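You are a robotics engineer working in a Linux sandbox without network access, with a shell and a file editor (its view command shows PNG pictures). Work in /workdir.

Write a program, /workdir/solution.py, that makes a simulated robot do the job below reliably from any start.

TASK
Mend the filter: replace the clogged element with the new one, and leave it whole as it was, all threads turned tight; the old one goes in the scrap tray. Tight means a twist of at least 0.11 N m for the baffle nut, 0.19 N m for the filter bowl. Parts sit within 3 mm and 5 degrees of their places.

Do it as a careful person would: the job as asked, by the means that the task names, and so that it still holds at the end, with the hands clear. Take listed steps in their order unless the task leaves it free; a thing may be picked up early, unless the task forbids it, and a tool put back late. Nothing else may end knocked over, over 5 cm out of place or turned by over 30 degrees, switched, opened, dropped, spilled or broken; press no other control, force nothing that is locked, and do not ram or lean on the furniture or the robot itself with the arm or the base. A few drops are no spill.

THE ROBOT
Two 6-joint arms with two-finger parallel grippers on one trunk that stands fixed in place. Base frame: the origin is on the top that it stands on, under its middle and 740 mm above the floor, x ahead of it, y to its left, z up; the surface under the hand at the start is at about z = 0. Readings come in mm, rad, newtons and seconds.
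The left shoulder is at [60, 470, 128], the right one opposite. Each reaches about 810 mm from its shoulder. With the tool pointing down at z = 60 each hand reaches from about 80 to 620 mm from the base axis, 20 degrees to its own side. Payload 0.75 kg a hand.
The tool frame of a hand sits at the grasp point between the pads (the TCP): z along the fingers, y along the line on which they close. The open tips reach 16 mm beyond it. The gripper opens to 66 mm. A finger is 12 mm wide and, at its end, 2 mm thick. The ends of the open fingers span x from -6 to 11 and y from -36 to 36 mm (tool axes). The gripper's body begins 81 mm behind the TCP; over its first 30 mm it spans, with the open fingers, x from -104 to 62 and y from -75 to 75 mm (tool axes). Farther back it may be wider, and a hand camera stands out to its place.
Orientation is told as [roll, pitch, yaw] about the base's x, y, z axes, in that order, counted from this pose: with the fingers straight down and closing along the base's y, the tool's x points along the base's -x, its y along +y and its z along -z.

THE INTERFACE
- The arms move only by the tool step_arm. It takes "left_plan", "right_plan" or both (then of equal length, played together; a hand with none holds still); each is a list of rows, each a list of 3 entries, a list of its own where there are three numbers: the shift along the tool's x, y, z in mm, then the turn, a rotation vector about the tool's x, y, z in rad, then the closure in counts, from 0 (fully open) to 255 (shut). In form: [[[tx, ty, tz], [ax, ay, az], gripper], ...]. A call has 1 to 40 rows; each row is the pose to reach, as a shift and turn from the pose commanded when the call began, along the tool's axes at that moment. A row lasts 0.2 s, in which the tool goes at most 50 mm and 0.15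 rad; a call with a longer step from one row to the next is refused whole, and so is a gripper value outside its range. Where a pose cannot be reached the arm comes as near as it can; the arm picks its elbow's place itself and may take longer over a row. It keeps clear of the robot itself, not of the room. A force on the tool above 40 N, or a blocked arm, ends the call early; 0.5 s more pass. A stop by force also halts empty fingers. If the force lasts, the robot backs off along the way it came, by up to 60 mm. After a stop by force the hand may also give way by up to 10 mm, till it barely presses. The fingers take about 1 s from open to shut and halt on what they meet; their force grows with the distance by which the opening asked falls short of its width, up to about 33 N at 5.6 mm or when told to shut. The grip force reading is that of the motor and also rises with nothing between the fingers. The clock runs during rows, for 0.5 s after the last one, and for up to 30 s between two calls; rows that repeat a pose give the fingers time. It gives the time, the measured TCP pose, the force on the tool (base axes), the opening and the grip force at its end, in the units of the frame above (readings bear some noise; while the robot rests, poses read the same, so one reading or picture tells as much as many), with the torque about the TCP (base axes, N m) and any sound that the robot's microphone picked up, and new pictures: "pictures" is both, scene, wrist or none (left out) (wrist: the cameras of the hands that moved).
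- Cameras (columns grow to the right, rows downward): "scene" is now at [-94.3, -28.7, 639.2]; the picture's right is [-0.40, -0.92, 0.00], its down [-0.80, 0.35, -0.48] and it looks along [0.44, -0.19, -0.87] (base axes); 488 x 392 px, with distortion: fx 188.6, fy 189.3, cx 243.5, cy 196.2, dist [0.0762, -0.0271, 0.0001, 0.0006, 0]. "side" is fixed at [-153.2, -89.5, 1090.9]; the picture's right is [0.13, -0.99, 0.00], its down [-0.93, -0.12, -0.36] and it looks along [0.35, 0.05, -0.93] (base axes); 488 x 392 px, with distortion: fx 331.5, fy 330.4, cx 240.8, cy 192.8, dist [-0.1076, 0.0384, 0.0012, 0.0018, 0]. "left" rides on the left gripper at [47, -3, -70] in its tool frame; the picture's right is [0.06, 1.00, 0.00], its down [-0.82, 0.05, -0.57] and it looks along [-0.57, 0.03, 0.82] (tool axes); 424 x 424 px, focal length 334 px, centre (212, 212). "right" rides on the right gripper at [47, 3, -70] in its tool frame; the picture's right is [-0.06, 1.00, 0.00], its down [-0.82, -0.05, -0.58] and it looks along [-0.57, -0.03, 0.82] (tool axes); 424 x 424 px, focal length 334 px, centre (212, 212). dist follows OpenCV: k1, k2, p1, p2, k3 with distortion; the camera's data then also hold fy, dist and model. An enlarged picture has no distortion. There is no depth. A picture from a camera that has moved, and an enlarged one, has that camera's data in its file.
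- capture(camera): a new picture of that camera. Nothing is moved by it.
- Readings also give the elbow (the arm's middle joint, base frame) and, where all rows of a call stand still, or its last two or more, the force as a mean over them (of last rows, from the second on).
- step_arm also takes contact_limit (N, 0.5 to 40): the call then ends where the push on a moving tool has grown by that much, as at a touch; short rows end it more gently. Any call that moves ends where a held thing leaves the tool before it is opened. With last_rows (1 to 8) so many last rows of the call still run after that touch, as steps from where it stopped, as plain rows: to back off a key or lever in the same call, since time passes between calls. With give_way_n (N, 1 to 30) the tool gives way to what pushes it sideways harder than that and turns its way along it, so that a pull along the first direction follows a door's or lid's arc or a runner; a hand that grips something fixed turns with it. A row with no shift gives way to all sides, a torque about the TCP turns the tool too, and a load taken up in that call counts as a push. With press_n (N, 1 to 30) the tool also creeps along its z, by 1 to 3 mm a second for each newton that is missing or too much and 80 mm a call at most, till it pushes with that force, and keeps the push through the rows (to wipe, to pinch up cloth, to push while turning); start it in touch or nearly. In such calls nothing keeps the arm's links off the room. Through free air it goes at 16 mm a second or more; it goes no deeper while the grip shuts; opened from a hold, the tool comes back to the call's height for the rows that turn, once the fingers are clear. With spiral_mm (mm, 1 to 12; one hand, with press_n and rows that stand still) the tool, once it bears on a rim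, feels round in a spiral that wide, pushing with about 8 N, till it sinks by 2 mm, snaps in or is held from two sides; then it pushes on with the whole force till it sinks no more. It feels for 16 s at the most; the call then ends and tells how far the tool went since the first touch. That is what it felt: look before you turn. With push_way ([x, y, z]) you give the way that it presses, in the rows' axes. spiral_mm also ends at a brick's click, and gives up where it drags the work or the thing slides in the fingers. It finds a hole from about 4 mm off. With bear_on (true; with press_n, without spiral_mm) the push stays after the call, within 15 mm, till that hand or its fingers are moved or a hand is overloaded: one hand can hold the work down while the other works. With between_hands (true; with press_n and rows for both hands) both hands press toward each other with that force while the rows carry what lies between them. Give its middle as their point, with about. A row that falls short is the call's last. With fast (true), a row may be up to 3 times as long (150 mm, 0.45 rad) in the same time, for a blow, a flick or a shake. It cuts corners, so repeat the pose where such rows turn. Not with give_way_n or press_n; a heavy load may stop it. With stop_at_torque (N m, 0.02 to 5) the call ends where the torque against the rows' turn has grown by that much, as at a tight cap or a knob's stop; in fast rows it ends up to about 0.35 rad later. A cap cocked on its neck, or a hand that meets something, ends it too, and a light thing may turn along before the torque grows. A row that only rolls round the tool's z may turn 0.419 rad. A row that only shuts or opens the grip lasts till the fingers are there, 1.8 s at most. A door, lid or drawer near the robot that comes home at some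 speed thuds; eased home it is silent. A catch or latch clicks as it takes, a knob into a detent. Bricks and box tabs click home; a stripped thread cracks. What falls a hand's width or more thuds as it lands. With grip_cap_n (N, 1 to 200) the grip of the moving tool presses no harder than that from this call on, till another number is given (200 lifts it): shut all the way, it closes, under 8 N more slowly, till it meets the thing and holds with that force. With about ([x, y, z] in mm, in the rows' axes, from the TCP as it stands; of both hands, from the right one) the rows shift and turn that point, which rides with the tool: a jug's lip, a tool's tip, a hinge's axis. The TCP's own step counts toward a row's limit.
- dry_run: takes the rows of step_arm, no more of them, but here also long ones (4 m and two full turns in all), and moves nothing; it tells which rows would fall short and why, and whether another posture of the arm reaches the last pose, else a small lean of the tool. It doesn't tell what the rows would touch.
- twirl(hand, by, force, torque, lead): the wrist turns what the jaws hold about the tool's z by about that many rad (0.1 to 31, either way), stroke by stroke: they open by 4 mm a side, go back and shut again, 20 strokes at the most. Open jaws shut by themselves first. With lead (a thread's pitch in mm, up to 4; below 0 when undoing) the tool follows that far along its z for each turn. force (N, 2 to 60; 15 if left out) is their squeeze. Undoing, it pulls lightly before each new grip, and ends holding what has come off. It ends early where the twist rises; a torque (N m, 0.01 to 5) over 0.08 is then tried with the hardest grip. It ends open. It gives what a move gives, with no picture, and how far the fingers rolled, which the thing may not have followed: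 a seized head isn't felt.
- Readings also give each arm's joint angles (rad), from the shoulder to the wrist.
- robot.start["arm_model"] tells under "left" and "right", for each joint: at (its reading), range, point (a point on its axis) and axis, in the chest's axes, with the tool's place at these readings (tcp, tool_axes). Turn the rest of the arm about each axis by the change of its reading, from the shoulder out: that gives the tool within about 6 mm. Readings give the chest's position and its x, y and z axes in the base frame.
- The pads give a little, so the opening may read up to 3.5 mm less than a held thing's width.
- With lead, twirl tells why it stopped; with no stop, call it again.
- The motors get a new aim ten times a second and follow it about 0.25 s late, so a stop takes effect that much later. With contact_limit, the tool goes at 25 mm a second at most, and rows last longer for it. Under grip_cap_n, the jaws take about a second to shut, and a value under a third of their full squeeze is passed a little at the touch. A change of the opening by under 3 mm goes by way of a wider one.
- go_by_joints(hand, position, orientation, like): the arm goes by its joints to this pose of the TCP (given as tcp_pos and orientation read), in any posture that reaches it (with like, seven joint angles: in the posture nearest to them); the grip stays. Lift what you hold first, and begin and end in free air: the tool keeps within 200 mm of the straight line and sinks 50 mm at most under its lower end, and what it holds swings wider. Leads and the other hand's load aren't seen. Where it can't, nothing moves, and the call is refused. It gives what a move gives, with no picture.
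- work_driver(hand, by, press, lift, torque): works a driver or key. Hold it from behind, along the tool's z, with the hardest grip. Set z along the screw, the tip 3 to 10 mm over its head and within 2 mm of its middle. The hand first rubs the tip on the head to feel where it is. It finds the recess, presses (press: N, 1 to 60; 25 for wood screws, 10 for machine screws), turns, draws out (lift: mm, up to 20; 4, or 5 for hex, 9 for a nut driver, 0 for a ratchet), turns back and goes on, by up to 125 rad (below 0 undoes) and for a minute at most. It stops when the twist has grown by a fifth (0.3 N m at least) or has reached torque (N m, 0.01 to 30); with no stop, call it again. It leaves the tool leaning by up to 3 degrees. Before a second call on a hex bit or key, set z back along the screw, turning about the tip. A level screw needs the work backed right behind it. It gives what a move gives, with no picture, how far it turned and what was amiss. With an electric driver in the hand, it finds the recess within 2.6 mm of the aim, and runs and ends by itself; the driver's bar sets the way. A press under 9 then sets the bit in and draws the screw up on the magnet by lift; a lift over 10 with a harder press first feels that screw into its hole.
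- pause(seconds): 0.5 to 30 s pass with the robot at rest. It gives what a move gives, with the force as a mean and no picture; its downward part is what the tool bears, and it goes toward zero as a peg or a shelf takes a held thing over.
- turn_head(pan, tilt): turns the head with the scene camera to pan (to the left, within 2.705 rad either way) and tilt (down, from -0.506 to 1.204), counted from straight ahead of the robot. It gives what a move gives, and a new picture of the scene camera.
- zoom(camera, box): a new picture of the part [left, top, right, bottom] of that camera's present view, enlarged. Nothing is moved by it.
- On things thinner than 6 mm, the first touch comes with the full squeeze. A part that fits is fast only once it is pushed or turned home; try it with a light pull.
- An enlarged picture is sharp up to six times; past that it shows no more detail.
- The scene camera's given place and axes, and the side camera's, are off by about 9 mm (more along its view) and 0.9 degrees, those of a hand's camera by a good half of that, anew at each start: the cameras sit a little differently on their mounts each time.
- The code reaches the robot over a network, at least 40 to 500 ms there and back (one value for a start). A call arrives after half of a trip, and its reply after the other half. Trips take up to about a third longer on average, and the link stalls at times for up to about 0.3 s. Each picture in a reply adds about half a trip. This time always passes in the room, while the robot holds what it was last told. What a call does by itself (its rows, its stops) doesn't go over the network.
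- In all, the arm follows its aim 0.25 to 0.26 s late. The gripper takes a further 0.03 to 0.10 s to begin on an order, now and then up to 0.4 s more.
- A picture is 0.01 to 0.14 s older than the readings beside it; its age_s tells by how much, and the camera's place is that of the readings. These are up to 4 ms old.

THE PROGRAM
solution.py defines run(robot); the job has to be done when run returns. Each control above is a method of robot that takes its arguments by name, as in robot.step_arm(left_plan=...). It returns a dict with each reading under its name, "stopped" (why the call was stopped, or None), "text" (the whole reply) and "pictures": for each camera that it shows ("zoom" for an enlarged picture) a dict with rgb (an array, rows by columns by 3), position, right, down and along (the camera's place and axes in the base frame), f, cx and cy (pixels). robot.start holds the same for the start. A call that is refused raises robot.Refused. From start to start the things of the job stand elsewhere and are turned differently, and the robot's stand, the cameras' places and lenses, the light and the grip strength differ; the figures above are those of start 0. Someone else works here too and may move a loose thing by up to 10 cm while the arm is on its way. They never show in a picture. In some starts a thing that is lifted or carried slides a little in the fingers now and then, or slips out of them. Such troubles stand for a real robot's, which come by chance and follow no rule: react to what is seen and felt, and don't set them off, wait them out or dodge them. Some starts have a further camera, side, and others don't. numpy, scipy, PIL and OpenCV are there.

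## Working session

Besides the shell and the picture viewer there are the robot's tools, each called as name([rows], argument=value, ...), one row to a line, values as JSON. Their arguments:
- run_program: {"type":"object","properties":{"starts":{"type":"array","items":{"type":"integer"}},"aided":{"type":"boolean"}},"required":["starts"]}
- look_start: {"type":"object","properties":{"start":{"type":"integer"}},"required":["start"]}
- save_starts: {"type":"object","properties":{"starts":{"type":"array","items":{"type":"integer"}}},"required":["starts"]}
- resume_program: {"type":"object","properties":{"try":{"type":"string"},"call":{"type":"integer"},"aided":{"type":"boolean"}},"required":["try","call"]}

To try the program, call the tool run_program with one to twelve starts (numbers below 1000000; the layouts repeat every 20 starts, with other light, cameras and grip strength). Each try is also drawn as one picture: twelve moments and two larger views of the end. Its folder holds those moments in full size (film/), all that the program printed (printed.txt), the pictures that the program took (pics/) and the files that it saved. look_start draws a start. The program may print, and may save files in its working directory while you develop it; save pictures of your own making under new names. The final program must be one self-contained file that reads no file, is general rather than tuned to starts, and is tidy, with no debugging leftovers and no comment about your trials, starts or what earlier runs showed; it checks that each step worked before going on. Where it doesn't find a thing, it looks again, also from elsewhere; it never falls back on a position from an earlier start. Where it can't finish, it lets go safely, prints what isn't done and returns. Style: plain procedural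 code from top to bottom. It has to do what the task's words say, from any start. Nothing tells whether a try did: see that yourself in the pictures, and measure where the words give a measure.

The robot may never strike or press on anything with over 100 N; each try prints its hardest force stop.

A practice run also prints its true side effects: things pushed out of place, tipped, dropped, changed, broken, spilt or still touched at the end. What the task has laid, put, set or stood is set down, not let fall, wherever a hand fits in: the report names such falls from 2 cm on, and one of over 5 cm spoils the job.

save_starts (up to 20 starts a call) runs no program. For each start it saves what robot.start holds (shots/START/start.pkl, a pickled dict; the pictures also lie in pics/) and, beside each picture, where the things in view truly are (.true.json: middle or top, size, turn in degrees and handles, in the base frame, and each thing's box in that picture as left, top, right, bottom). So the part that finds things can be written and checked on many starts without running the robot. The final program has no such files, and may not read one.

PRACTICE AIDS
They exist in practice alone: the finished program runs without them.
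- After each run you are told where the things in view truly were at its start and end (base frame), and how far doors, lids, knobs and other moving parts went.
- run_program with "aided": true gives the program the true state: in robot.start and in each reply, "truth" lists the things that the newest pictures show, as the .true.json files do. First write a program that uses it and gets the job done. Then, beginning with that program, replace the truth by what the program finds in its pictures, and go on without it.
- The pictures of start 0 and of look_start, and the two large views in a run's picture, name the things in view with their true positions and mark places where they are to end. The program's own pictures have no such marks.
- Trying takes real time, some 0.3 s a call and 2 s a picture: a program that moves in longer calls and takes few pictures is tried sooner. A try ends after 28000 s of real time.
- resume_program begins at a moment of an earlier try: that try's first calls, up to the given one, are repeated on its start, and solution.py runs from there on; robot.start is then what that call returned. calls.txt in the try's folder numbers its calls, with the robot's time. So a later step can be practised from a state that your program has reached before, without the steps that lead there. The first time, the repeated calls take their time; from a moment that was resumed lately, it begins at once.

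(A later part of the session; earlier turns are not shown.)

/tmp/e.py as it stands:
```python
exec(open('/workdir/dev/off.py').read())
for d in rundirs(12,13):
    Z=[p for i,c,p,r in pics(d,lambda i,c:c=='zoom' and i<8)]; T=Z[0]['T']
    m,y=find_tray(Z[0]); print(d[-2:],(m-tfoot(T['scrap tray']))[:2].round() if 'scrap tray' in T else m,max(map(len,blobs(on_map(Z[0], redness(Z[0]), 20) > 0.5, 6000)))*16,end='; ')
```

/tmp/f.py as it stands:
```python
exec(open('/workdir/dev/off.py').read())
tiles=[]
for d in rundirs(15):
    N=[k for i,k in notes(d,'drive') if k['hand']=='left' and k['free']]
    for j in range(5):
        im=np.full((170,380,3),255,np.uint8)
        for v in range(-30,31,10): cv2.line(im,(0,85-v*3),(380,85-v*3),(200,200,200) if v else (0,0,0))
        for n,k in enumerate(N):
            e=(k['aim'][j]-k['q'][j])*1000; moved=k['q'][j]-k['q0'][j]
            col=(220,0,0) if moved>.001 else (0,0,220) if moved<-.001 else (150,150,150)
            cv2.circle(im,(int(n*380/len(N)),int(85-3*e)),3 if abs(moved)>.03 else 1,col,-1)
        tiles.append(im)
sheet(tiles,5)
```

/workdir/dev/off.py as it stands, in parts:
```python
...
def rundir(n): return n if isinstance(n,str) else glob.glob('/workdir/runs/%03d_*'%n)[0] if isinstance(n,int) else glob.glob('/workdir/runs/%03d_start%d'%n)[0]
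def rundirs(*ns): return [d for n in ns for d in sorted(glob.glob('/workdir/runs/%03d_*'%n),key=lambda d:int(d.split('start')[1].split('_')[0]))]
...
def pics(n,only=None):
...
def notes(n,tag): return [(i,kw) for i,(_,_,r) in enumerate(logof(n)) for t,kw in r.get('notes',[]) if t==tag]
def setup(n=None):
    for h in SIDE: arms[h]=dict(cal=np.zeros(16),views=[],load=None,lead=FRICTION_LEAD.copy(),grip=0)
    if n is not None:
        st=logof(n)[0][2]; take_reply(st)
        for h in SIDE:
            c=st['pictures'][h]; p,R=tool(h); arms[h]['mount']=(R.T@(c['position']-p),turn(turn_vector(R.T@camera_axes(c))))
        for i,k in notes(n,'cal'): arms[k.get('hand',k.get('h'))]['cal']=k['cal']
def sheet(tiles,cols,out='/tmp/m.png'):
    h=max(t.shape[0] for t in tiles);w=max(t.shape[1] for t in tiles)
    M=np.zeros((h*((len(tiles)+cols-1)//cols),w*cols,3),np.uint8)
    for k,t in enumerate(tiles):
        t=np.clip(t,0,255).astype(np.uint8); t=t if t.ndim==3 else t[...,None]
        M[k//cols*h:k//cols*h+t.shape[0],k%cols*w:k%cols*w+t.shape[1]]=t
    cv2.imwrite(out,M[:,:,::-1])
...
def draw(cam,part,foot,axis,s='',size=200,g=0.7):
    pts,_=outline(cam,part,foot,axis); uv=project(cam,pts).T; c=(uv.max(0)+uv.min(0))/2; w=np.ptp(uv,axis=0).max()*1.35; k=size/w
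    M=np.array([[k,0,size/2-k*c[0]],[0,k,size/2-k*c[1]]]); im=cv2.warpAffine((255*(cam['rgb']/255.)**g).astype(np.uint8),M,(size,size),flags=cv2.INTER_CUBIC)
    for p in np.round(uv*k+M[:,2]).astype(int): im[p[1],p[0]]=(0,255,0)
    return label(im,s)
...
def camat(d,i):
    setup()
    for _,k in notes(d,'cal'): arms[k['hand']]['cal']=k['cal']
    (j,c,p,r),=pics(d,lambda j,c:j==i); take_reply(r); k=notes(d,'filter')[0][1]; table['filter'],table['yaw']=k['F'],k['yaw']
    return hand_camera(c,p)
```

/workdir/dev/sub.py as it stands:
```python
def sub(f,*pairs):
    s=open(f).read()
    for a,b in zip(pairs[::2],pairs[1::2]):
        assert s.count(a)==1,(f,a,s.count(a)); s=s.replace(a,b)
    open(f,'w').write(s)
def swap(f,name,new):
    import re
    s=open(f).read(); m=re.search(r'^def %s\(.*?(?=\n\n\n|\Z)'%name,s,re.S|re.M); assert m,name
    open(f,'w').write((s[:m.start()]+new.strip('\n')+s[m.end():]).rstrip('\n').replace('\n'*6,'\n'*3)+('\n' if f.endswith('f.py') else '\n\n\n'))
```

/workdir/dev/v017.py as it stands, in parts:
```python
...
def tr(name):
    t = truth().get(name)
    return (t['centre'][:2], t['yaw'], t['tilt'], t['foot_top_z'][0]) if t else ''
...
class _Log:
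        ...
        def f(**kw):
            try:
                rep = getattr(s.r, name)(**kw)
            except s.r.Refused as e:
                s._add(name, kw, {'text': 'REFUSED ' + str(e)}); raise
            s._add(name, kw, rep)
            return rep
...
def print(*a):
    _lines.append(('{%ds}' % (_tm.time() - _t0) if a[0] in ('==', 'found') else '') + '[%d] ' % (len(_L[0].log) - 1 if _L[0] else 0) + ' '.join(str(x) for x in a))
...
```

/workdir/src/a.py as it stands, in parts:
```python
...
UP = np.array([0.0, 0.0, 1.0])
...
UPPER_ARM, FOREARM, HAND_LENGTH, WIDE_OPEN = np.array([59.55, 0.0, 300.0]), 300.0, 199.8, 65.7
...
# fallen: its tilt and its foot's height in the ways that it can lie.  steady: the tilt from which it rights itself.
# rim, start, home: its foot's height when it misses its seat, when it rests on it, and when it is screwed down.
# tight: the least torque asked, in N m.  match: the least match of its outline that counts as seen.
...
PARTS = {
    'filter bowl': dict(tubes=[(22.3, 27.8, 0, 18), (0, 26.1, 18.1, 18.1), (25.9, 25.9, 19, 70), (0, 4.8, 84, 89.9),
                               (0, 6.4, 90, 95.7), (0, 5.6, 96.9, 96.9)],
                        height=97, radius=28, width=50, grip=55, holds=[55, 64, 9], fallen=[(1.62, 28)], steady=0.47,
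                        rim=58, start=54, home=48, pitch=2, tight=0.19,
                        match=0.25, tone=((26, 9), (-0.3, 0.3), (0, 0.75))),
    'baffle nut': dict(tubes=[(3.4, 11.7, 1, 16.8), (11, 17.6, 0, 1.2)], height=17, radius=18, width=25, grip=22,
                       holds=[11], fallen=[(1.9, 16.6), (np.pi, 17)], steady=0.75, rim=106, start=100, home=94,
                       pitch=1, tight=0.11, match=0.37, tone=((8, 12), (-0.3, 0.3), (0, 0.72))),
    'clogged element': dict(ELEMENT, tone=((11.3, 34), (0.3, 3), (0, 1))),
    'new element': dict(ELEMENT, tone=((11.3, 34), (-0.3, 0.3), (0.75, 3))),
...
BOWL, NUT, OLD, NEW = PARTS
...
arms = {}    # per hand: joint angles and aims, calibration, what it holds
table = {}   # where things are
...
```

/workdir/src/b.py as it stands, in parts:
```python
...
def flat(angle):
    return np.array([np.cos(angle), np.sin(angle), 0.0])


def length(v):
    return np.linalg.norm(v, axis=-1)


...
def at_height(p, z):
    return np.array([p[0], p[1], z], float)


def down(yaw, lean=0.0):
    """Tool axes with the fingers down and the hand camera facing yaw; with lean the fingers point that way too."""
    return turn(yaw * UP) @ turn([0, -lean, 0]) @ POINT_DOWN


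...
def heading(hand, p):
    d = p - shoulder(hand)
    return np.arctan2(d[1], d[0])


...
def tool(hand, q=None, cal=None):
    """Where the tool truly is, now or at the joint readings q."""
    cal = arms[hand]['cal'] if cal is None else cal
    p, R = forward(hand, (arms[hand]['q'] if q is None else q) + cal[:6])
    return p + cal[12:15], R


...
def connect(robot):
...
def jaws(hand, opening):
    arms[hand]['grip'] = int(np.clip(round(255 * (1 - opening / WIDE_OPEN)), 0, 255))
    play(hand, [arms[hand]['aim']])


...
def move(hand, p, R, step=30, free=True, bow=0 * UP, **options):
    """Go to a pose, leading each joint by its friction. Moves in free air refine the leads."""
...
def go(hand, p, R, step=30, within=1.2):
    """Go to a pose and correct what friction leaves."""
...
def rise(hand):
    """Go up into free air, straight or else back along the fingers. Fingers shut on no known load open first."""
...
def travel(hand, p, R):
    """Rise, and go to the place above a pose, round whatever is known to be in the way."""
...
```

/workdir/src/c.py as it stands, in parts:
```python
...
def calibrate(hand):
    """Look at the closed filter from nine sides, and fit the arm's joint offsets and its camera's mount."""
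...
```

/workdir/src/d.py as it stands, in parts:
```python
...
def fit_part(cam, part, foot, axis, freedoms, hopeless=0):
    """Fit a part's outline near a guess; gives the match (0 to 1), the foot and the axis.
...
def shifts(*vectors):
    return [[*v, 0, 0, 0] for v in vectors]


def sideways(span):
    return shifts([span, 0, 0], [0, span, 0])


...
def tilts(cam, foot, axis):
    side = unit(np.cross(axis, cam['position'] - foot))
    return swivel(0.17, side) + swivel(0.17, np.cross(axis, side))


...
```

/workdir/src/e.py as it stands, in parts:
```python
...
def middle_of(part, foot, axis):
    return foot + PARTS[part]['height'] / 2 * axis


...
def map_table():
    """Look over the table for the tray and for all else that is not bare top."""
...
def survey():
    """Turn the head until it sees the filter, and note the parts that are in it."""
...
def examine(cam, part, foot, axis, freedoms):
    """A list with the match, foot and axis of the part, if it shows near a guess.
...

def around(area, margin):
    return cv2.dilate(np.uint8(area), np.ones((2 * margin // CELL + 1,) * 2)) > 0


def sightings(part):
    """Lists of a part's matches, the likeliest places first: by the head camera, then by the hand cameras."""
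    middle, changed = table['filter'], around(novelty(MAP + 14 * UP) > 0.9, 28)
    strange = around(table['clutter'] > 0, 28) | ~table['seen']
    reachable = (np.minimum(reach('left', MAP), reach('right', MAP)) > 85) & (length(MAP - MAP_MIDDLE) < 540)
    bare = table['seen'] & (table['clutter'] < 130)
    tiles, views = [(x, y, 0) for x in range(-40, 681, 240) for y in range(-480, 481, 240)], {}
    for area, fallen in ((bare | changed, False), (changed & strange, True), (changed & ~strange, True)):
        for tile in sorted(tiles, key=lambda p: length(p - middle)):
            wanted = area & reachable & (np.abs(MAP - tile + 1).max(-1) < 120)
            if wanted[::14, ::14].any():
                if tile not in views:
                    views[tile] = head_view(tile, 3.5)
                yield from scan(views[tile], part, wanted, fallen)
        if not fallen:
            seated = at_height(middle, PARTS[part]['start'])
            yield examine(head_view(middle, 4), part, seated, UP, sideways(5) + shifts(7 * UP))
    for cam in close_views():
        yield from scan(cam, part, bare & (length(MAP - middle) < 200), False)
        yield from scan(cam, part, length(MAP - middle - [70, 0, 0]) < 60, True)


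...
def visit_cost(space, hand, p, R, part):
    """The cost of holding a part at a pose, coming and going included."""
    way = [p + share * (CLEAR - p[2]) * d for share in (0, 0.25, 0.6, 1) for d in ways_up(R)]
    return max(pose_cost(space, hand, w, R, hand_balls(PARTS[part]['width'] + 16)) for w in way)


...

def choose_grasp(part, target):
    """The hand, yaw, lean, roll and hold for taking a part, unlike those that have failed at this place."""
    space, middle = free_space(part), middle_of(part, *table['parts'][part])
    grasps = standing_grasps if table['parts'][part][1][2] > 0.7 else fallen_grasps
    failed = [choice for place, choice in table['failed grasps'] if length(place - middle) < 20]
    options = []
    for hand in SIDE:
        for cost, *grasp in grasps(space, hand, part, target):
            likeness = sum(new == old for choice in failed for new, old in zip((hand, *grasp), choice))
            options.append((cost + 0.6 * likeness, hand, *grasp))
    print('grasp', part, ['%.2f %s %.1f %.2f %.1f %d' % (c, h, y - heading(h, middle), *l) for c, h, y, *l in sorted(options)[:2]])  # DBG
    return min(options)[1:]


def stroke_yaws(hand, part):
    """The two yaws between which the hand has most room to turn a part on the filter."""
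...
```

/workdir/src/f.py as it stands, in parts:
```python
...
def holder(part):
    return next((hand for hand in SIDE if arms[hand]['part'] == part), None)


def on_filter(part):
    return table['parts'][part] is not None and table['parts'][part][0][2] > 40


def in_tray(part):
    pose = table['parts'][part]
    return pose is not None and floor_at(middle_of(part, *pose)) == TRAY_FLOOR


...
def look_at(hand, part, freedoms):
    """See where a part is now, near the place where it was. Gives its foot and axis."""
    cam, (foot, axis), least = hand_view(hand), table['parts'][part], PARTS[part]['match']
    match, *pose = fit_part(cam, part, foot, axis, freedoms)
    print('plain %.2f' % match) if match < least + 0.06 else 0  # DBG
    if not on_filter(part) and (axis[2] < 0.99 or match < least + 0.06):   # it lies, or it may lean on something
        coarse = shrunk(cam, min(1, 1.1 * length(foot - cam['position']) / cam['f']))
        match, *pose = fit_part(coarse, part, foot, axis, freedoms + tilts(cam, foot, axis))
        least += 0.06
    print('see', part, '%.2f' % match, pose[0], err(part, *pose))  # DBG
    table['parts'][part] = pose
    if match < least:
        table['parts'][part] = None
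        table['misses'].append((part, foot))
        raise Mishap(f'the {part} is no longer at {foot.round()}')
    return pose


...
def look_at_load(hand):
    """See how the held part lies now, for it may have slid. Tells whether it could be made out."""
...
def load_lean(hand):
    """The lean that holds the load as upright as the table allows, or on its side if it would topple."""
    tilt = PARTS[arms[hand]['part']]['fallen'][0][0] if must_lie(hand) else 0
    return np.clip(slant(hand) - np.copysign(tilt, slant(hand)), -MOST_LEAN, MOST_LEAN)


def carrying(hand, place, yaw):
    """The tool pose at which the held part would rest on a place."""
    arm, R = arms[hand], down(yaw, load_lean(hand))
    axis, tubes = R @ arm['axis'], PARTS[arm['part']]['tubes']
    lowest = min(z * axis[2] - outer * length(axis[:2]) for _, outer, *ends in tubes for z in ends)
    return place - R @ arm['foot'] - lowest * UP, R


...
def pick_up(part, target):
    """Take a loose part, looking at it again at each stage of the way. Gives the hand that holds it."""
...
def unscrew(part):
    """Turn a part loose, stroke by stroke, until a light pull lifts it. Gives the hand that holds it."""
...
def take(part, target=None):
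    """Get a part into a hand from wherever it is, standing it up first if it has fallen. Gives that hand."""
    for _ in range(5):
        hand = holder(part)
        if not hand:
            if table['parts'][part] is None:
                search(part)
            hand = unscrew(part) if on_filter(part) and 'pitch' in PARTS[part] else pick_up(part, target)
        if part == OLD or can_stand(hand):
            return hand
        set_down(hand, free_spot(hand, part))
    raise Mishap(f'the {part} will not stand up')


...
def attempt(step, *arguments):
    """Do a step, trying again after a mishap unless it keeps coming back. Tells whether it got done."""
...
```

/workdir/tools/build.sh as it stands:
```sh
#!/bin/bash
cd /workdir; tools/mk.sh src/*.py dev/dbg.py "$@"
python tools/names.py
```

View /tmp/m.png

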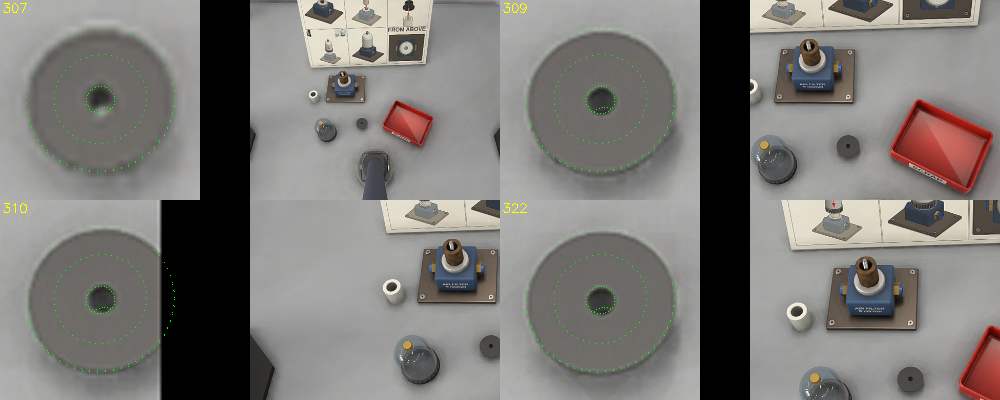

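```bash
cd /workdir && python - <<'EOF'
exec(open('dev/sub.py').read())
sub('src/a.py','''# rim, start, home:''','''# hung: the same for the way in which it can hang askew on the filter.
# rim, start, home:''',
'''                        rim=58, start=54,''','''                        hung=[(0.62, 82)], rim=58, start=54,''',
'''    'baffle nut': dict(tubes=[(3.4, 11.7, 1, 16.8), (11, 17.6, 0, 1.2)], height=17, radius=18, width=25, grip=22,
                       holds=[11], fallen=[(1.9, 16.6), (np.pi, 17)], steady=0.75, rim=106, start=100, home=94,
                       pitch=1, tight=0.11, match=0.37, tone=((8, 12), (-0.3, 0.3), (0, 0.72))),
''','''    'baffle nut': dict(tubes=[(3.4, 11.7, 1, 16.8), (0, 17.6, 0, 1.2), (0, 3.4, -0.1, -0.1)],
                       height=17, radius=18, width=25, grip=22, holds=[11], fallen=[(1.9, 16.6), (np.pi, 17)],
                       steady=0.75, rim=106, start=100, home=94, pitch=1, tight=0.11,
                       match=0.37, tone=((8, 12), (-0.3, 0.3), (0, 0.72))),
''')
sub('src/e.py','''            seated = at_height(middle, PARTS[part]['start'])
            yield examine(head_view(middle, 4), part, seated, UP, sideways(5) + shifts(7 * UP))
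''','''            yield scan_filter(part)
''',
'''def around(area, margin):''','''def scan_filter(part):
    """The matches of a part that sits or hangs on the filter."""
    shape, middle = PARTS[part], table['filter']
    cam = head_view(middle + 80 * UP, 4)
    finds = examine(cam, part, at_height(middle, shape['start']), UP, sideways(5) + shifts(7 * UP))
    for (tilt, z), angle in product(shape.get('hung', []), np.arange(0, 6.2, np.pi / 6)):
        axis = np.cos(tilt) * UP + np.sin(tilt) * flat(angle)
        finds += examine(cam, part, at_height(middle, z), axis, sideways(8) + tilts(cam, middle, axis))
    return finds


def around(area, margin):''',
'''def choose_grasp(part, target):''','''def hanging_grasps(space, hand, part, _):
    """The same for a part that hangs askew on the filter: the fingers close across its tilt."""
    (foot, axis), hold = table['parts'][part], PARTS[part]['grip']
    for lean in (0.55, 0.25, -0.25, -0.55):
        yaw = np.arctan2(-axis[1], -axis[0]) + np.pi * (lean < 0)
        yield visit_cost(space, hand, foot + hold * axis, down(yaw, lean), part) - abs(lean), yaw, lean, 0, hold


def choose_grasp(part, target):''',
'''    grasps = standing_grasps if table['parts'][part][1][2] > 0.7 else fallen_grasps
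''','''    grasps = hanging_grasps if hangs(part) else standing_grasps if table['parts'][part][1][2] > 0.7 else fallen_grasps
''')
sub('src/f.py','''def in_tray(part):''','''def hangs(part):
    return on_filter(part) and table['parts'][part][1][2] < 0.94


def in_tray(part):''',
'''    if not on_filter(part) and (axis[2] < 0.99 or match < least + 0.06):''','''    if axis[2] < 0.99 or (match < least + 0.06 and not on_filter(part)):''',
'''            hand = unscrew(part) if on_filter(part) and 'pitch' in PARTS[part] else pick_up(part, target)
''','''            on_thread = 'pitch' in PARTS[part] and on_filter(part) and not hangs(part)
            hand = unscrew(part) if on_thread else pick_up(part, target)
''')
EOF
cat > /tmp/t.py <<'EOF'
exec(open('/workdir/dev/off.py').read())
import re
tiles=[]
def prep(d,n):
    setup(); k=notes(d,'filter')[0][1]; table['filter'],table['yaw']=k['F'],k['yaw']; table['misses']=[]
    P=pics(d,lambda i,c:c=='scene' or (c=='zoom' and n<i<n+30)); table['head']=[p for p in P if p[1]=='scene'][1][2]
    table['change']=np.clip(([c for i,c in notes(d,'change') if i>n][0]['change']-0.04)/0.08,0,1)
    return [p[2] for p in P if p[1]=='zoom' and abs(p[2]['kw']['box'][2]-p[2]['kw']['box'][0]-122)<2]
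for d in rundirs(40,26,27,28):
    for m in list(re.finditer(r'\[(\d+)\] (Mishap:? the filter bowl|DROP(?! pull| turn))',open(d+'/out.txt').read()))[:2]:
        try: z=prep(d,int(m.group(1)))
        except IndexError: continue
        if not z: continue
        head_view=lambda p,t:z[0]; t=time.time(); F=sorted(scan_filter(BOWL),key=lambda f:-f[0])
        print(d[-12:],'%.1fs'%(time.time()-t),[('%.2f'%f[0],middle_of(BOWL,*f[1:])-table['filter'],round(np.degrees(np.arccos(f[2][2])))) for f in F[:2]])
        if F: tiles.append(draw(z[0],BOWL,*F[0][1:],d[-12:],size=300))
sheet(tiles[:8],4)
d=rundir((40,218)); z=prep(d,303); print('upside down',fit_part(z[0],NUT,np.array([110,45,17.]),-UP,sideways(20))[:2])
# nut matches with old and new outline in recorded hand views
new=PARTS[NUT]['tubes']; old=[(3.4, 11.7, 1, 16.8), (11, 17.6, 0, 1.2)]; D=[]
for d in rundirs(28)[:8]:
    for m in re.finditer(r'\[(\d+)\] see baffle nut (\S+) \[(.*?)\]',open(d+'/out.txt').read()):
        cam=camat(d,int(m.group(1))); foot=np.array(m.group(3).split(),float); r=[]
        for PARTS[NUT]['tubes'] in (old,new): r.append(fit_part(cam,NUT,foot,UP,sideways(3)))
        D.append((r[0][0],r[1][0]-r[0][0],length(r[1][1]-r[0][1])))
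print(len(D),np.percentile(D,[0,10,50,90,100],axis=0).T)
EOF
python /tmp/t.py
```

```text
040_start462 16.4s [('0.60', array([-19.97,  18.  , 121.7 ]), 39), ('0.60', array([-19.85,  17.96, 121.7 ]), 39)]
040_start521 14.0s [('0.46', array([ 11.45, -17.85, 121.4 ]), 34), ('0.35', array([-27.92,   6.62, 121.15]), 30)]
026_start414 11.7s [('0.33', array([-24.62, -10.3 , 121.24]), 32), ('0.30', array([-25.21,  13.02, 121.53]), 36)]
026_start414 10.8s [('0.33', array([-24.54, -10.39, 121.23]), 32), ('0.30', array([-25.21,  13.03, 121.52]), 36)]
026_start419 15.2s [('0.33', array([-21.41,  -1.78, 120.98]), 27)]
026_start419 14.7s []
027_start314 10.4s [('0.37', array([-28.32,  -6.25, 121.  ]), 28), ('0.29', array([-24.89,   8.99, 121.61]), 38)]
027_start345 13.8s [('0.34', array([-30.87,  -7.29, 121.52]), 36), ('0.34', array([-30.55,  -7.6 , 121.54]), 36)]
027_start345 14.6s [('0.33', array([-30.56,  -7.6 , 121.53]), 36), ('0.33', array([-30.58,  -7.62, 121.53]), 36)]
027_start347 11.2s [('0.37', array([-28.01,  -7.9 , 121.32]), 33), ('0.36', array([-28.26,  -7.38, 121.38]), 34)]
027_start347 10.9s [('0.37', array([-28.09,  -7.92, 121.32]), 33), ('0.37', array([-27.91,  -7.86, 121.32]), 33)]
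027_start349 11.1s [('0.33', array([-27.57,  -8.32, 121.4 ]), 34)]
027_start353 12.4s [('0.33', array([-30.9 ,  -8.43, 121.67]), 38), ('0.28', array([-21.14,  22.51, 122.  ]), 43)]
027_start353 14.1s [('0.33', array([-30.83,  -8.42, 121.67]), 38), ('0.28', array([-21.23,  22.41, 122.02]), 43)]
027_start358 14.7s [('0.31', array([-28.54, -12.03, 121.45]), 35)]
027_start358 13.9s [('0.31', array([-24.22, -10.82, 120.72]), 22)]
027_start419 13.6s []
027_start419 13.4s []
upside down (np.float32(0.7087397), array([114.73,  41.94,  17.  ]))
51 [[ 0.62  0.65  0.7   0.76  0.82]
 [-0.    0.    0.    0.02  0.03]
 [ 0.    0.    0.    0.08  0.23]]
```

View /tmp/m.png

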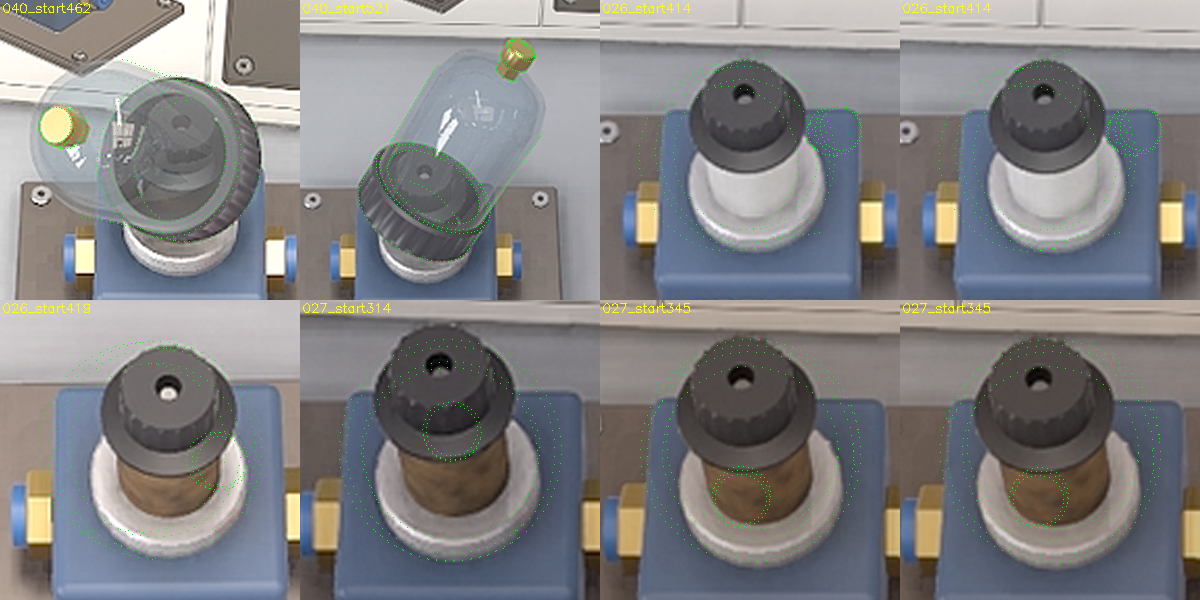

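```bash
cd /workdir && python - <<'EOF'
exec(open('dev/sub.py').read())
swap('src/e.py','scan_filter','''
def scan_filter(part):
    """The matches of a part that sits or hangs on the filter. The filter's own edges flatter the hanging ones."""
    shape, middle, hanging = PARTS[part], table['filter'], []
    cam = head_view(middle + 80 * UP, 4)
    sitting = examine(cam, part, at_height(middle, shape['start']), UP, sideways(5) + shifts(7 * UP))
    for (tilt, z), angle in product(shape.get('hung', []), np.arange(0, 6.2, np.pi / 6)):
        axis = np.cos(tilt) * UP + np.sin(tilt) * flat(angle)
        hanging += examine(cam, part, at_height(middle, z), axis, sideways(8) + tilts(cam, middle, axis))
    return sitting + [(match - 0.08, *pose) for match, *pose in hanging]
''')
EOF
cat > dev/back.py <<'EOF'

def run(robot):
    connect(robot); survey(); calibrate('right'); calibrate('left'); map_table()
    for part, ups in ((BOWL, (55, 60, 65, 60)), (NUT, (2,)), (OLD, (20, 35))):
        attempt(take, part)
        for k, up in enumerate(ups):
            hand = holder(part)
            if not hand: break
            try:
                p, R = tool(hand)
                if length((p - table['filter'])[:2]) > 12:
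                    yaw = stroke_yaws(hand, part)[1] if abs(load_lean(hand)) < 0.15 else heading(hand, table['filter'])
                    travel(hand, *carrying(hand, table['filter'], yaw)); look_at_load(hand)
                    go(hand, *carrying(hand, at_height(table['filter'] + 5 * flat(2 * k), PARTS[part]['start'] + up + 5), yaw), 10, within=3)
                else:
                    move(hand, p + up * UP, R, 10, free=False)
                    if part == BOWL: move(hand, p + up * UP + 5 * flat(2 * k), R, 10, free=False)
                arms[hand]['part'] = None; jaws(hand, WIDE_OPEN); rise(hand)
                table['parts'][part] = (at_height(table['filter'], PARTS[part]['start']), UP)
                print('DROP', part, tr(part))
            except Mishap as m:
                print('Mishap', m)
            attempt(take, part)
        if not attempt(scrap if part == OLD else lay_aside, part):
            return print('FAILED', part)
    print('done')
EOF
tools/build.sh dev/back.py
```

```text
unused: []
```

run_program(starts=[218,476,521,462,473,479,485,490], aided=true)

```text
start 218: the program ran to its end; ended at 837 s after 406 calls; force stops 0; side effects: none; picture: runs/041_start218/film.png
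truly, at the start (base frame, mm): new element middle [225.0, 200.0, 18.0], turned -154.0 degrees; baffle nut middle [264.0, 100.0, 102.0], turned -90.0 degrees; filter bowl middle [264.0, 100.0, 97.0], turned -90.0 degrees; clogged element middle [264.0, 100.0, 76.0], turned -90.0 degrees; scrap tray top [137.0, -101.0, 4.0], turned -118.0 degrees; leaflet middle [456.0, 30.0, 133.0], turned -87.0 degrees; scrap tray middle [137.0, -101.0, 15.0], turned -118.0 degrees
truly, at the end (base frame, mm): new element middle [225.0, 200.0, 18.0], turned -154.0 degrees; baffle nut middle [288.0, 332.0, 9.0], turned 164.0 degrees; filter bowl middle [95.0, 130.0, 49.0], turned -103.0 degrees; clogged element middle [136.0, -102.0, 22.0], turned -25.0 degrees; scrap tray top [137.0, -101.0, 4.0], turned -117.0 degrees; leaflet holder middle [579.0, 640.0, 107.0], turned -90.0 degrees
[406] done

start 476: the program ran to its end; ended at 841 s after 377 calls; force stops 0; side effects: none; picture: runs/041_start476/film.png
truly, at the start (base frame, mm): new element middle [140.0, 172.0, 18.0], turned 130.0 degrees; baffle nut middle [264.0, 100.0, 102.0], turned -90.0 degrees; filter bowl middle [264.0, 100.0, 97.0], turned -90.0 degrees; clogged element middle [264.0, 100.0, 76.0], turned -90.0 degrees; scrap tray top [251.0, -140.0, 4.0], turned -69.0 degrees; scrap tray middle [251.0, -140.0, 15.0], turned -69.0 degrees; leaflet middle [532.0, 125.0, 133.0], turned -93.0 degrees
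truly, at the end (base frame, mm): new element middle [140.0, 172.0, 18.0], turned 130.0 degrees; baffle nut middle [7.0, 163.0, 9.0], turned 75.0 degrees; filter bowl middle [266.0, 272.0, 49.0], turned 169.0 degrees; clogged element middle [250.0, -142.0, 22.0], turned -140.0 degrees; scrap tray top [251.0, -139.0, 4.0], turned -69.0 degrees; scrap tray middle [251.0, -139.0, 15.0], turned -69.0 degrees; leaflet holder middle [579.0, 640.0, 107.0], turned -90.0 degrees
[377] done

start 521: the program ran to its end; ended at 292 s after 160 calls; force stops 0; side effects: af bowl is still touched; picture: runs/041_start521/film.png
truly, at the start (base frame, mm): new element middle [120.0, 47.0, 18.0], turned -176.0 degrees; baffle nut middle [214.0, 0.0, 102.0], turned -90.0 degrees; filter bowl middle [214.0, 0.0, 97.0], turned -90.0 degrees; clogged element middle [214.0, 0.0, 76.0], turned -90.0 degrees; scrap tray top [202.0, -191.0, 4.0], turned -102.0 degrees; leaflet middle [454.0, 4.0, 133.0], turned -92.0 degrees; scrap tray middle [202.0, -191.0, 15.0], turned -102.0 degrees
truly, at the end (base frame, mm): new element middle [120.0, 47.0, 18.0], turned -176.0 degrees; baffle nut middle [214.0, 0.0, 102.0], turned -90.0 degrees; filter bowl middle [205.0, -18.0, 119.0], turned -53.0 degrees; clogged element middle [214.0, 0.0, 76.0], turned -90.0 degrees; scrap tray top [202.0, -191.0, 4.0], turned -102.0 degrees; leaflet middle [454.0, 4.0, 133.0], turned -92.0 degrees; scrap tray middle [202.0, -191.0, 15.0], turned -102.0 degrees
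[160] FAILED filter bowl

start 462: the program ran to its end; ended at 712 s after 398 calls; force stops 0; side effects: none; picture: runs/041_start462/film.png
truly, at the start (base frame, mm): new element middle [282.0, 200.0, 18.0], turned 68.0 degrees; baffle nut middle [314.0, 0.0, 102.0], turned -90.0 degrees; filter bowl middle [314.0, 0.0, 97.0], turned -90.0 degrees; clogged element middle [314.0, 0.0, 76.0], turned -90.0 degrees; scrap tray top [199.0, -111.0, 4.0], turned -84.0 degrees; scrap tray middle [199.0, -111.0, 15.0], turned -84.0 degrees; leaflet middle [502.0, 47.0, 133.0], turned -96.0 degrees
truly, at the end (base frame, mm): new element middle [282.0, 200.0, 18.0], turned 68.0 degrees; baffle nut middle [147.0, 199.0, 9.0], turned 139.0 degrees; filter bowl middle [156.0, 62.0, 49.0], turned 73.0 degrees; clogged element middle [193.0, -111.0, 22.0], turned -78.0 degrees; scrap tray top [199.0, -111.0, 4.0], turned -84.0 degrees; scrap tray middle [199.0, -111.0, 15.0], turned -84.0 degrees
[398] done

start 473: the program ran to its end; ended at 716 s after 343 calls; force stops 0; side effects: none; picture: runs/041_start473/film.png
truly, at the start (base frame, mm): new element middle [184.0, 29.0, 18.0], turned -113.0 degrees; baffle nut middle [164.0, -50.0, 102.0], turned -90.0 degrees; filter bowl middle [164.0, -50.0, 97.0], turned -90.0 degrees; clogged element middle [164.0, -50.0, 76.0], turned -90.0 degrees; scrap tray top [155.0, -203.0, 4.0], turned -83.0 degrees; leaflet holder middle [479.0, 490.0, 107.0], turned -90.0 degrees; scrap tray middle [155.0, -203.0, 15.0], turned -83.0 degrees; leaflet middle [373.0, 49.0, 133.0], turned -101.0 degrees
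truly, at the end (base frame, mm): new element middle [184.0, 29.0, 18.0], turned -113.0 degrees; baffle nut middle [317.0, -284.0, 9.0], turned -40.0 degrees; filter bowl middle [-11.0, -162.0, 49.0], turned -29.0 degrees; clogged element middle [155.0, -205.0, 22.0], turned -95.0 degrees; scrap tray top [155.0, -203.0, 4.0], turned -83.0 degrees; leaflet holder middle [479.0, 490.0, 107.0], turned -90.0 degrees; scrap tray middle [155.0, -203.0, 15.0], turned -83.0 degrees
[343] done

start 479: the program ran to its end; ended at 998 s after 429 calls; force stops 0; side effects: none; picture: runs/041_start479/film.png
truly, at the start (base frame, mm): new element middle [176.0, 140.0, 18.0], turned 46.0 degrees; baffle nut middle [164.0, 0.0, 102.0], turned -90.0 degrees; filter bowl middle [164.0, 0.0, 97.0], turned -90.0 degrees; clogged element middle [164.0, 0.0, 76.0], turned -90.0 degrees; scrap tray top [115.0, -166.0, 4.0], turned -68.0 degrees; leaflet middle [354.0, -32.0, 133.0], turned -95.0 degrees; scrap tray middle [115.0, -166.0, 15.0], turned -68.0 degrees
truly, at the end (base frame, mm): new element middle [176.0, 140.0, 18.0], turned 46.0 degrees; baffle nut middle [235.0, 298.0, 9.0], turned 161.0 degrees; filter bowl middle [43.0, 155.0, 49.0], turned 81.0 degrees; clogged element middle [114.0, -169.0, 22.0], turned 83.0 degrees; scrap tray top [115.0, -166.0, 4.0], turned -68.0 degrees; leaflet holder middle [479.0, 540.0, 107.0], turned -90.0 degrees; scrap tray middle [115.0, -166.0, 15.0], turned -68.0 degrees
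[429] done

start 485: the program ran to its end; ended at 714 s after 389 calls; force stops 0; side effects: none; picture: runs/041_start485/film.png
truly, at the start (base frame, mm): new element middle [103.0, 216.0, 18.0], turned 40.0 degrees; baffle nut middle [214.0, 50.0, 102.0], turned -90.0 degrees; filter bowl middle [214.0, 50.0, 97.0], turned -90.0 degrees; clogged element middle [214.0, 50.0, 76.0], turned -90.0 degrees; scrap tray top [175.0, -211.0, 4.0], turned -117.0 degrees; leaflet middle [391.0, 152.0, 133.0], turned -91.0 degrees; scrap tray middle [175.0, -211.0, 15.0], turned -117.0 degrees
truly, at the end (base frame, mm): new element middle [103.0, 216.0, 18.0], turned 40.0 degrees; baffle nut middle [88.0, 100.0, 9.0], turned 139.0 degrees; filter bowl middle [-1.0, 157.0, 49.0], turned 43.0 degrees; clogged element middle [179.0, -211.0, 22.0], turned -42.0 degrees; scrap tray top [175.0, -211.0, 4.0], turned -117.0 degrees; leaflet holder middle [529.0, 590.0, 107.0], turned -90.0 degrees; leaflet middle [391.0, 152.0, 133.0], turned -91.0 degrees; scrap tray middle [175.0, -211.0, 15.0], turned -117.0 degrees
[389] done

start 490: the program ran to its end; ended at 900 s after 424 calls; force stops 0; side effects: none; picture: runs/041_start490/film.png
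truly, at the start (base frame, mm): new element middle [98.0, -11.0, 18.0], turned -76.0 degrees; baffle nut middle [214.0, 50.0, 102.0], turned -90.0 degrees; filter bowl middle [214.0, 50.0, 97.0], turned -90.0 degrees; clogged element middle [214.0, 50.0, 76.0], turned -90.0 degrees; scrap tray top [214.0, -124.0, 4.0], turned -122.0 degrees; scrap tray middle [214.0, -124.0, 15.0], turned -122.0 degrees; leaflet middle [476.0, 144.0, 133.0], turned -102.0 degrees
truly, at the end (base frame, mm): new element middle [98.0, -11.0, 18.0], turned -76.0 degrees; baffle nut middle [211.0, 227.0, 9.0], turned 135.0 degrees; filter bowl middle [370.0, -175.0, 49.0], turned -167.0 degrees; clogged element middle [215.0, -123.0, 22.0], turned -158.0 degrees; scrap tray top [214.0, -124.0, 4.0], turned -122.0 degrees; leaflet holder middle [529.0, 590.0, 107.0], turned -90.0 degrees; leaflet middle [476.0, 144.0, 133.0], turned -102.0 degrees; scrap tray middle [214.0, -124.0, 15.0], turned -122.0 degrees
[424] done
```

```bash
cd /workdir && cp keep/solution_035_clean.py solution.py; for d in runs/041_*; do echo $d; grep -h "DROP\|jammed\|found\|Mishap\|Error\|done\|FAILED" $d/out.txt | sed -e 's/^{[0-9]*s}//' -e 's/\(jammed\).*/\1/' -e 's/filter bowl/B/;s/baffle nut/N/;s/clogged element/O/;s/is no longer.*/gone/;s/Mishap: the //;s/\.0//g' | cut -c1-100 | tr '\n' '|'; echo; done
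```

```text
runs/041_start218
[109] DROP B ([264, 100], -34, 0, 54)|[122] DROP B ([264, 100], -33, 0, 54)|[134] DROP B ([264, 100], -36, 0, 54)|[146] DROP B ([243, 110], -45, 35, 64)|[151] B gone|[171] found B ['0.49', '0.29', '0.28'] err [ 4.   0.7 -1.6] tilt 35|[297] DROP N ([264, 100], -14, 0, 100)|[335] DROP O ([264, 100], -90, 0, 58)|[346] DROP O ([264, 100], -89, 0, 58)|[370] left hand cannot reach into the scrap tray.|[406] done|
runs/041_start462
[112] DROP B ([314, 0], -58, 0, 54)|[126] DROP B ([300, 19], -73, 35, 63)|[131] B gone|[151] found B ['0.48', '0.45', '0.33'] err [-0.1 -0.2 -1.5] tilt 35|[166] DROP B ([314, 0], -61, 0, 54)|[181] DROP B ([314, 0], -61, 0, 54)|[314] DROP N ([314, 0], -18, 0, 100)|[355] DROP O ([314, 0], -88, 0, 58)|[367] DROP O ([314, 0], -85, 0, 58)|[398] done|
runs/041_start473
[109] DROP B ([164, -50], -80, 0, 54)|[121] DROP B ([164, -50], -74, 0, 54)|[133] DROP B ([181, -39], -74, 32, 62)|[146] DROP B ([164, -50], -65, 0, 54)|[264] DROP N ([164, -50], -1, 0, 100)|[302] DROP O ([164, -50], -88, 0, 58)|[313] DROP O ([164, -50], -89, 0, 58)|[343] done|
runs/041_start476
[107] DROP B ([264, 100], -25, 0, 54)|[117] Mishap the B slipped out of the fingers at [257. 112. 168.]|[132] DROP B ([264, 100], 7, 0, 54)|[145] DROP B ([264, 100], 2, 0, 54)|[265] DROP N ([264, 100], -20, 0, 100)|[306] DROP O ([264, 100], -94, 0, 58)|[317] DROP O ([264, 99], -97, 0, 58)|[341] left hand cannot reach into the scrap tray.|[377] done|
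runs/041_start479
[108] DROP B ([164, 0], -28, 0, 54)|[121] DROP B ([151, 21], -22, 38, 61)|[126] B gone|[160] found B ['0.43', '0.29', '0.29'] err [-0.8  0.3 -0.3] tilt 38|[175] DROP B ([164, 0], -67, 0, 54)|[187] DROP B ([164, 0], -53, 0, 54)|[317] DROP N ([164, 0], -20, 0, 100)|[356] DROP O ([164, 0], -99, 0, 58)|[367] DROP O ([164, 0], -101, 0, 58)|[391] left hand cannot reach into the scrap tray.|[429] done|
runs/041_start485
[115] DROP B ([214, 50], -50, 0, 54)|[128] DROP B ([214, 50], -55, 0, 54)|[141] DROP B ([214, 50], -62, 0, 54)|[153] DROP B ([214, 50], -57, 0, 54)|[280] DROP N ([214, 50], -9, 0, 100)|[318] DROP O ([214, 49], -90, 0, 58)|[329] DROP O ([214, 50], -77, 0, 58)|[356] left hand cannot reach into the scrap tray.|[389] done|
runs/041_start490
[111] DROP B ([214, 50], -49, 0, 54)|[123] DROP B ([214, 50], -62, 0, 54)|[136] DROP B ([214, 50], -57, 0, 54)|[148] DROP B ([236, 37], -64, 38, 61)|[153] B gone|[187] found B ['0.30', '0.28', '0.27'] err [ 1.   1.  -1.3] tilt 38|[314] DROP N ([214, 50], -23, 0, 100)|[354] DROP O ([214, 50], -85, 0, 58)|[366] DROP O ([214, 50], -83, 0, 58)|[389] left hand cannot reach into the scrap tray.|[424] done|
runs/041_start521
[112] DROP B ([214, 0], -42, 0, 54)|[125] DROP B ([214, 0], -46, 0, 54)|[137] DROP B ([194, -11], -61, 35, 65)|[140] left hand did not get to its place.|[144] left hand did not get to its place.|[148] left hand did not get to its place.|[152] left hand did not get to its place.|[156] left hand did not get to its place.|[160] left hand did not get to its place.|[160] FAILED B|
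```

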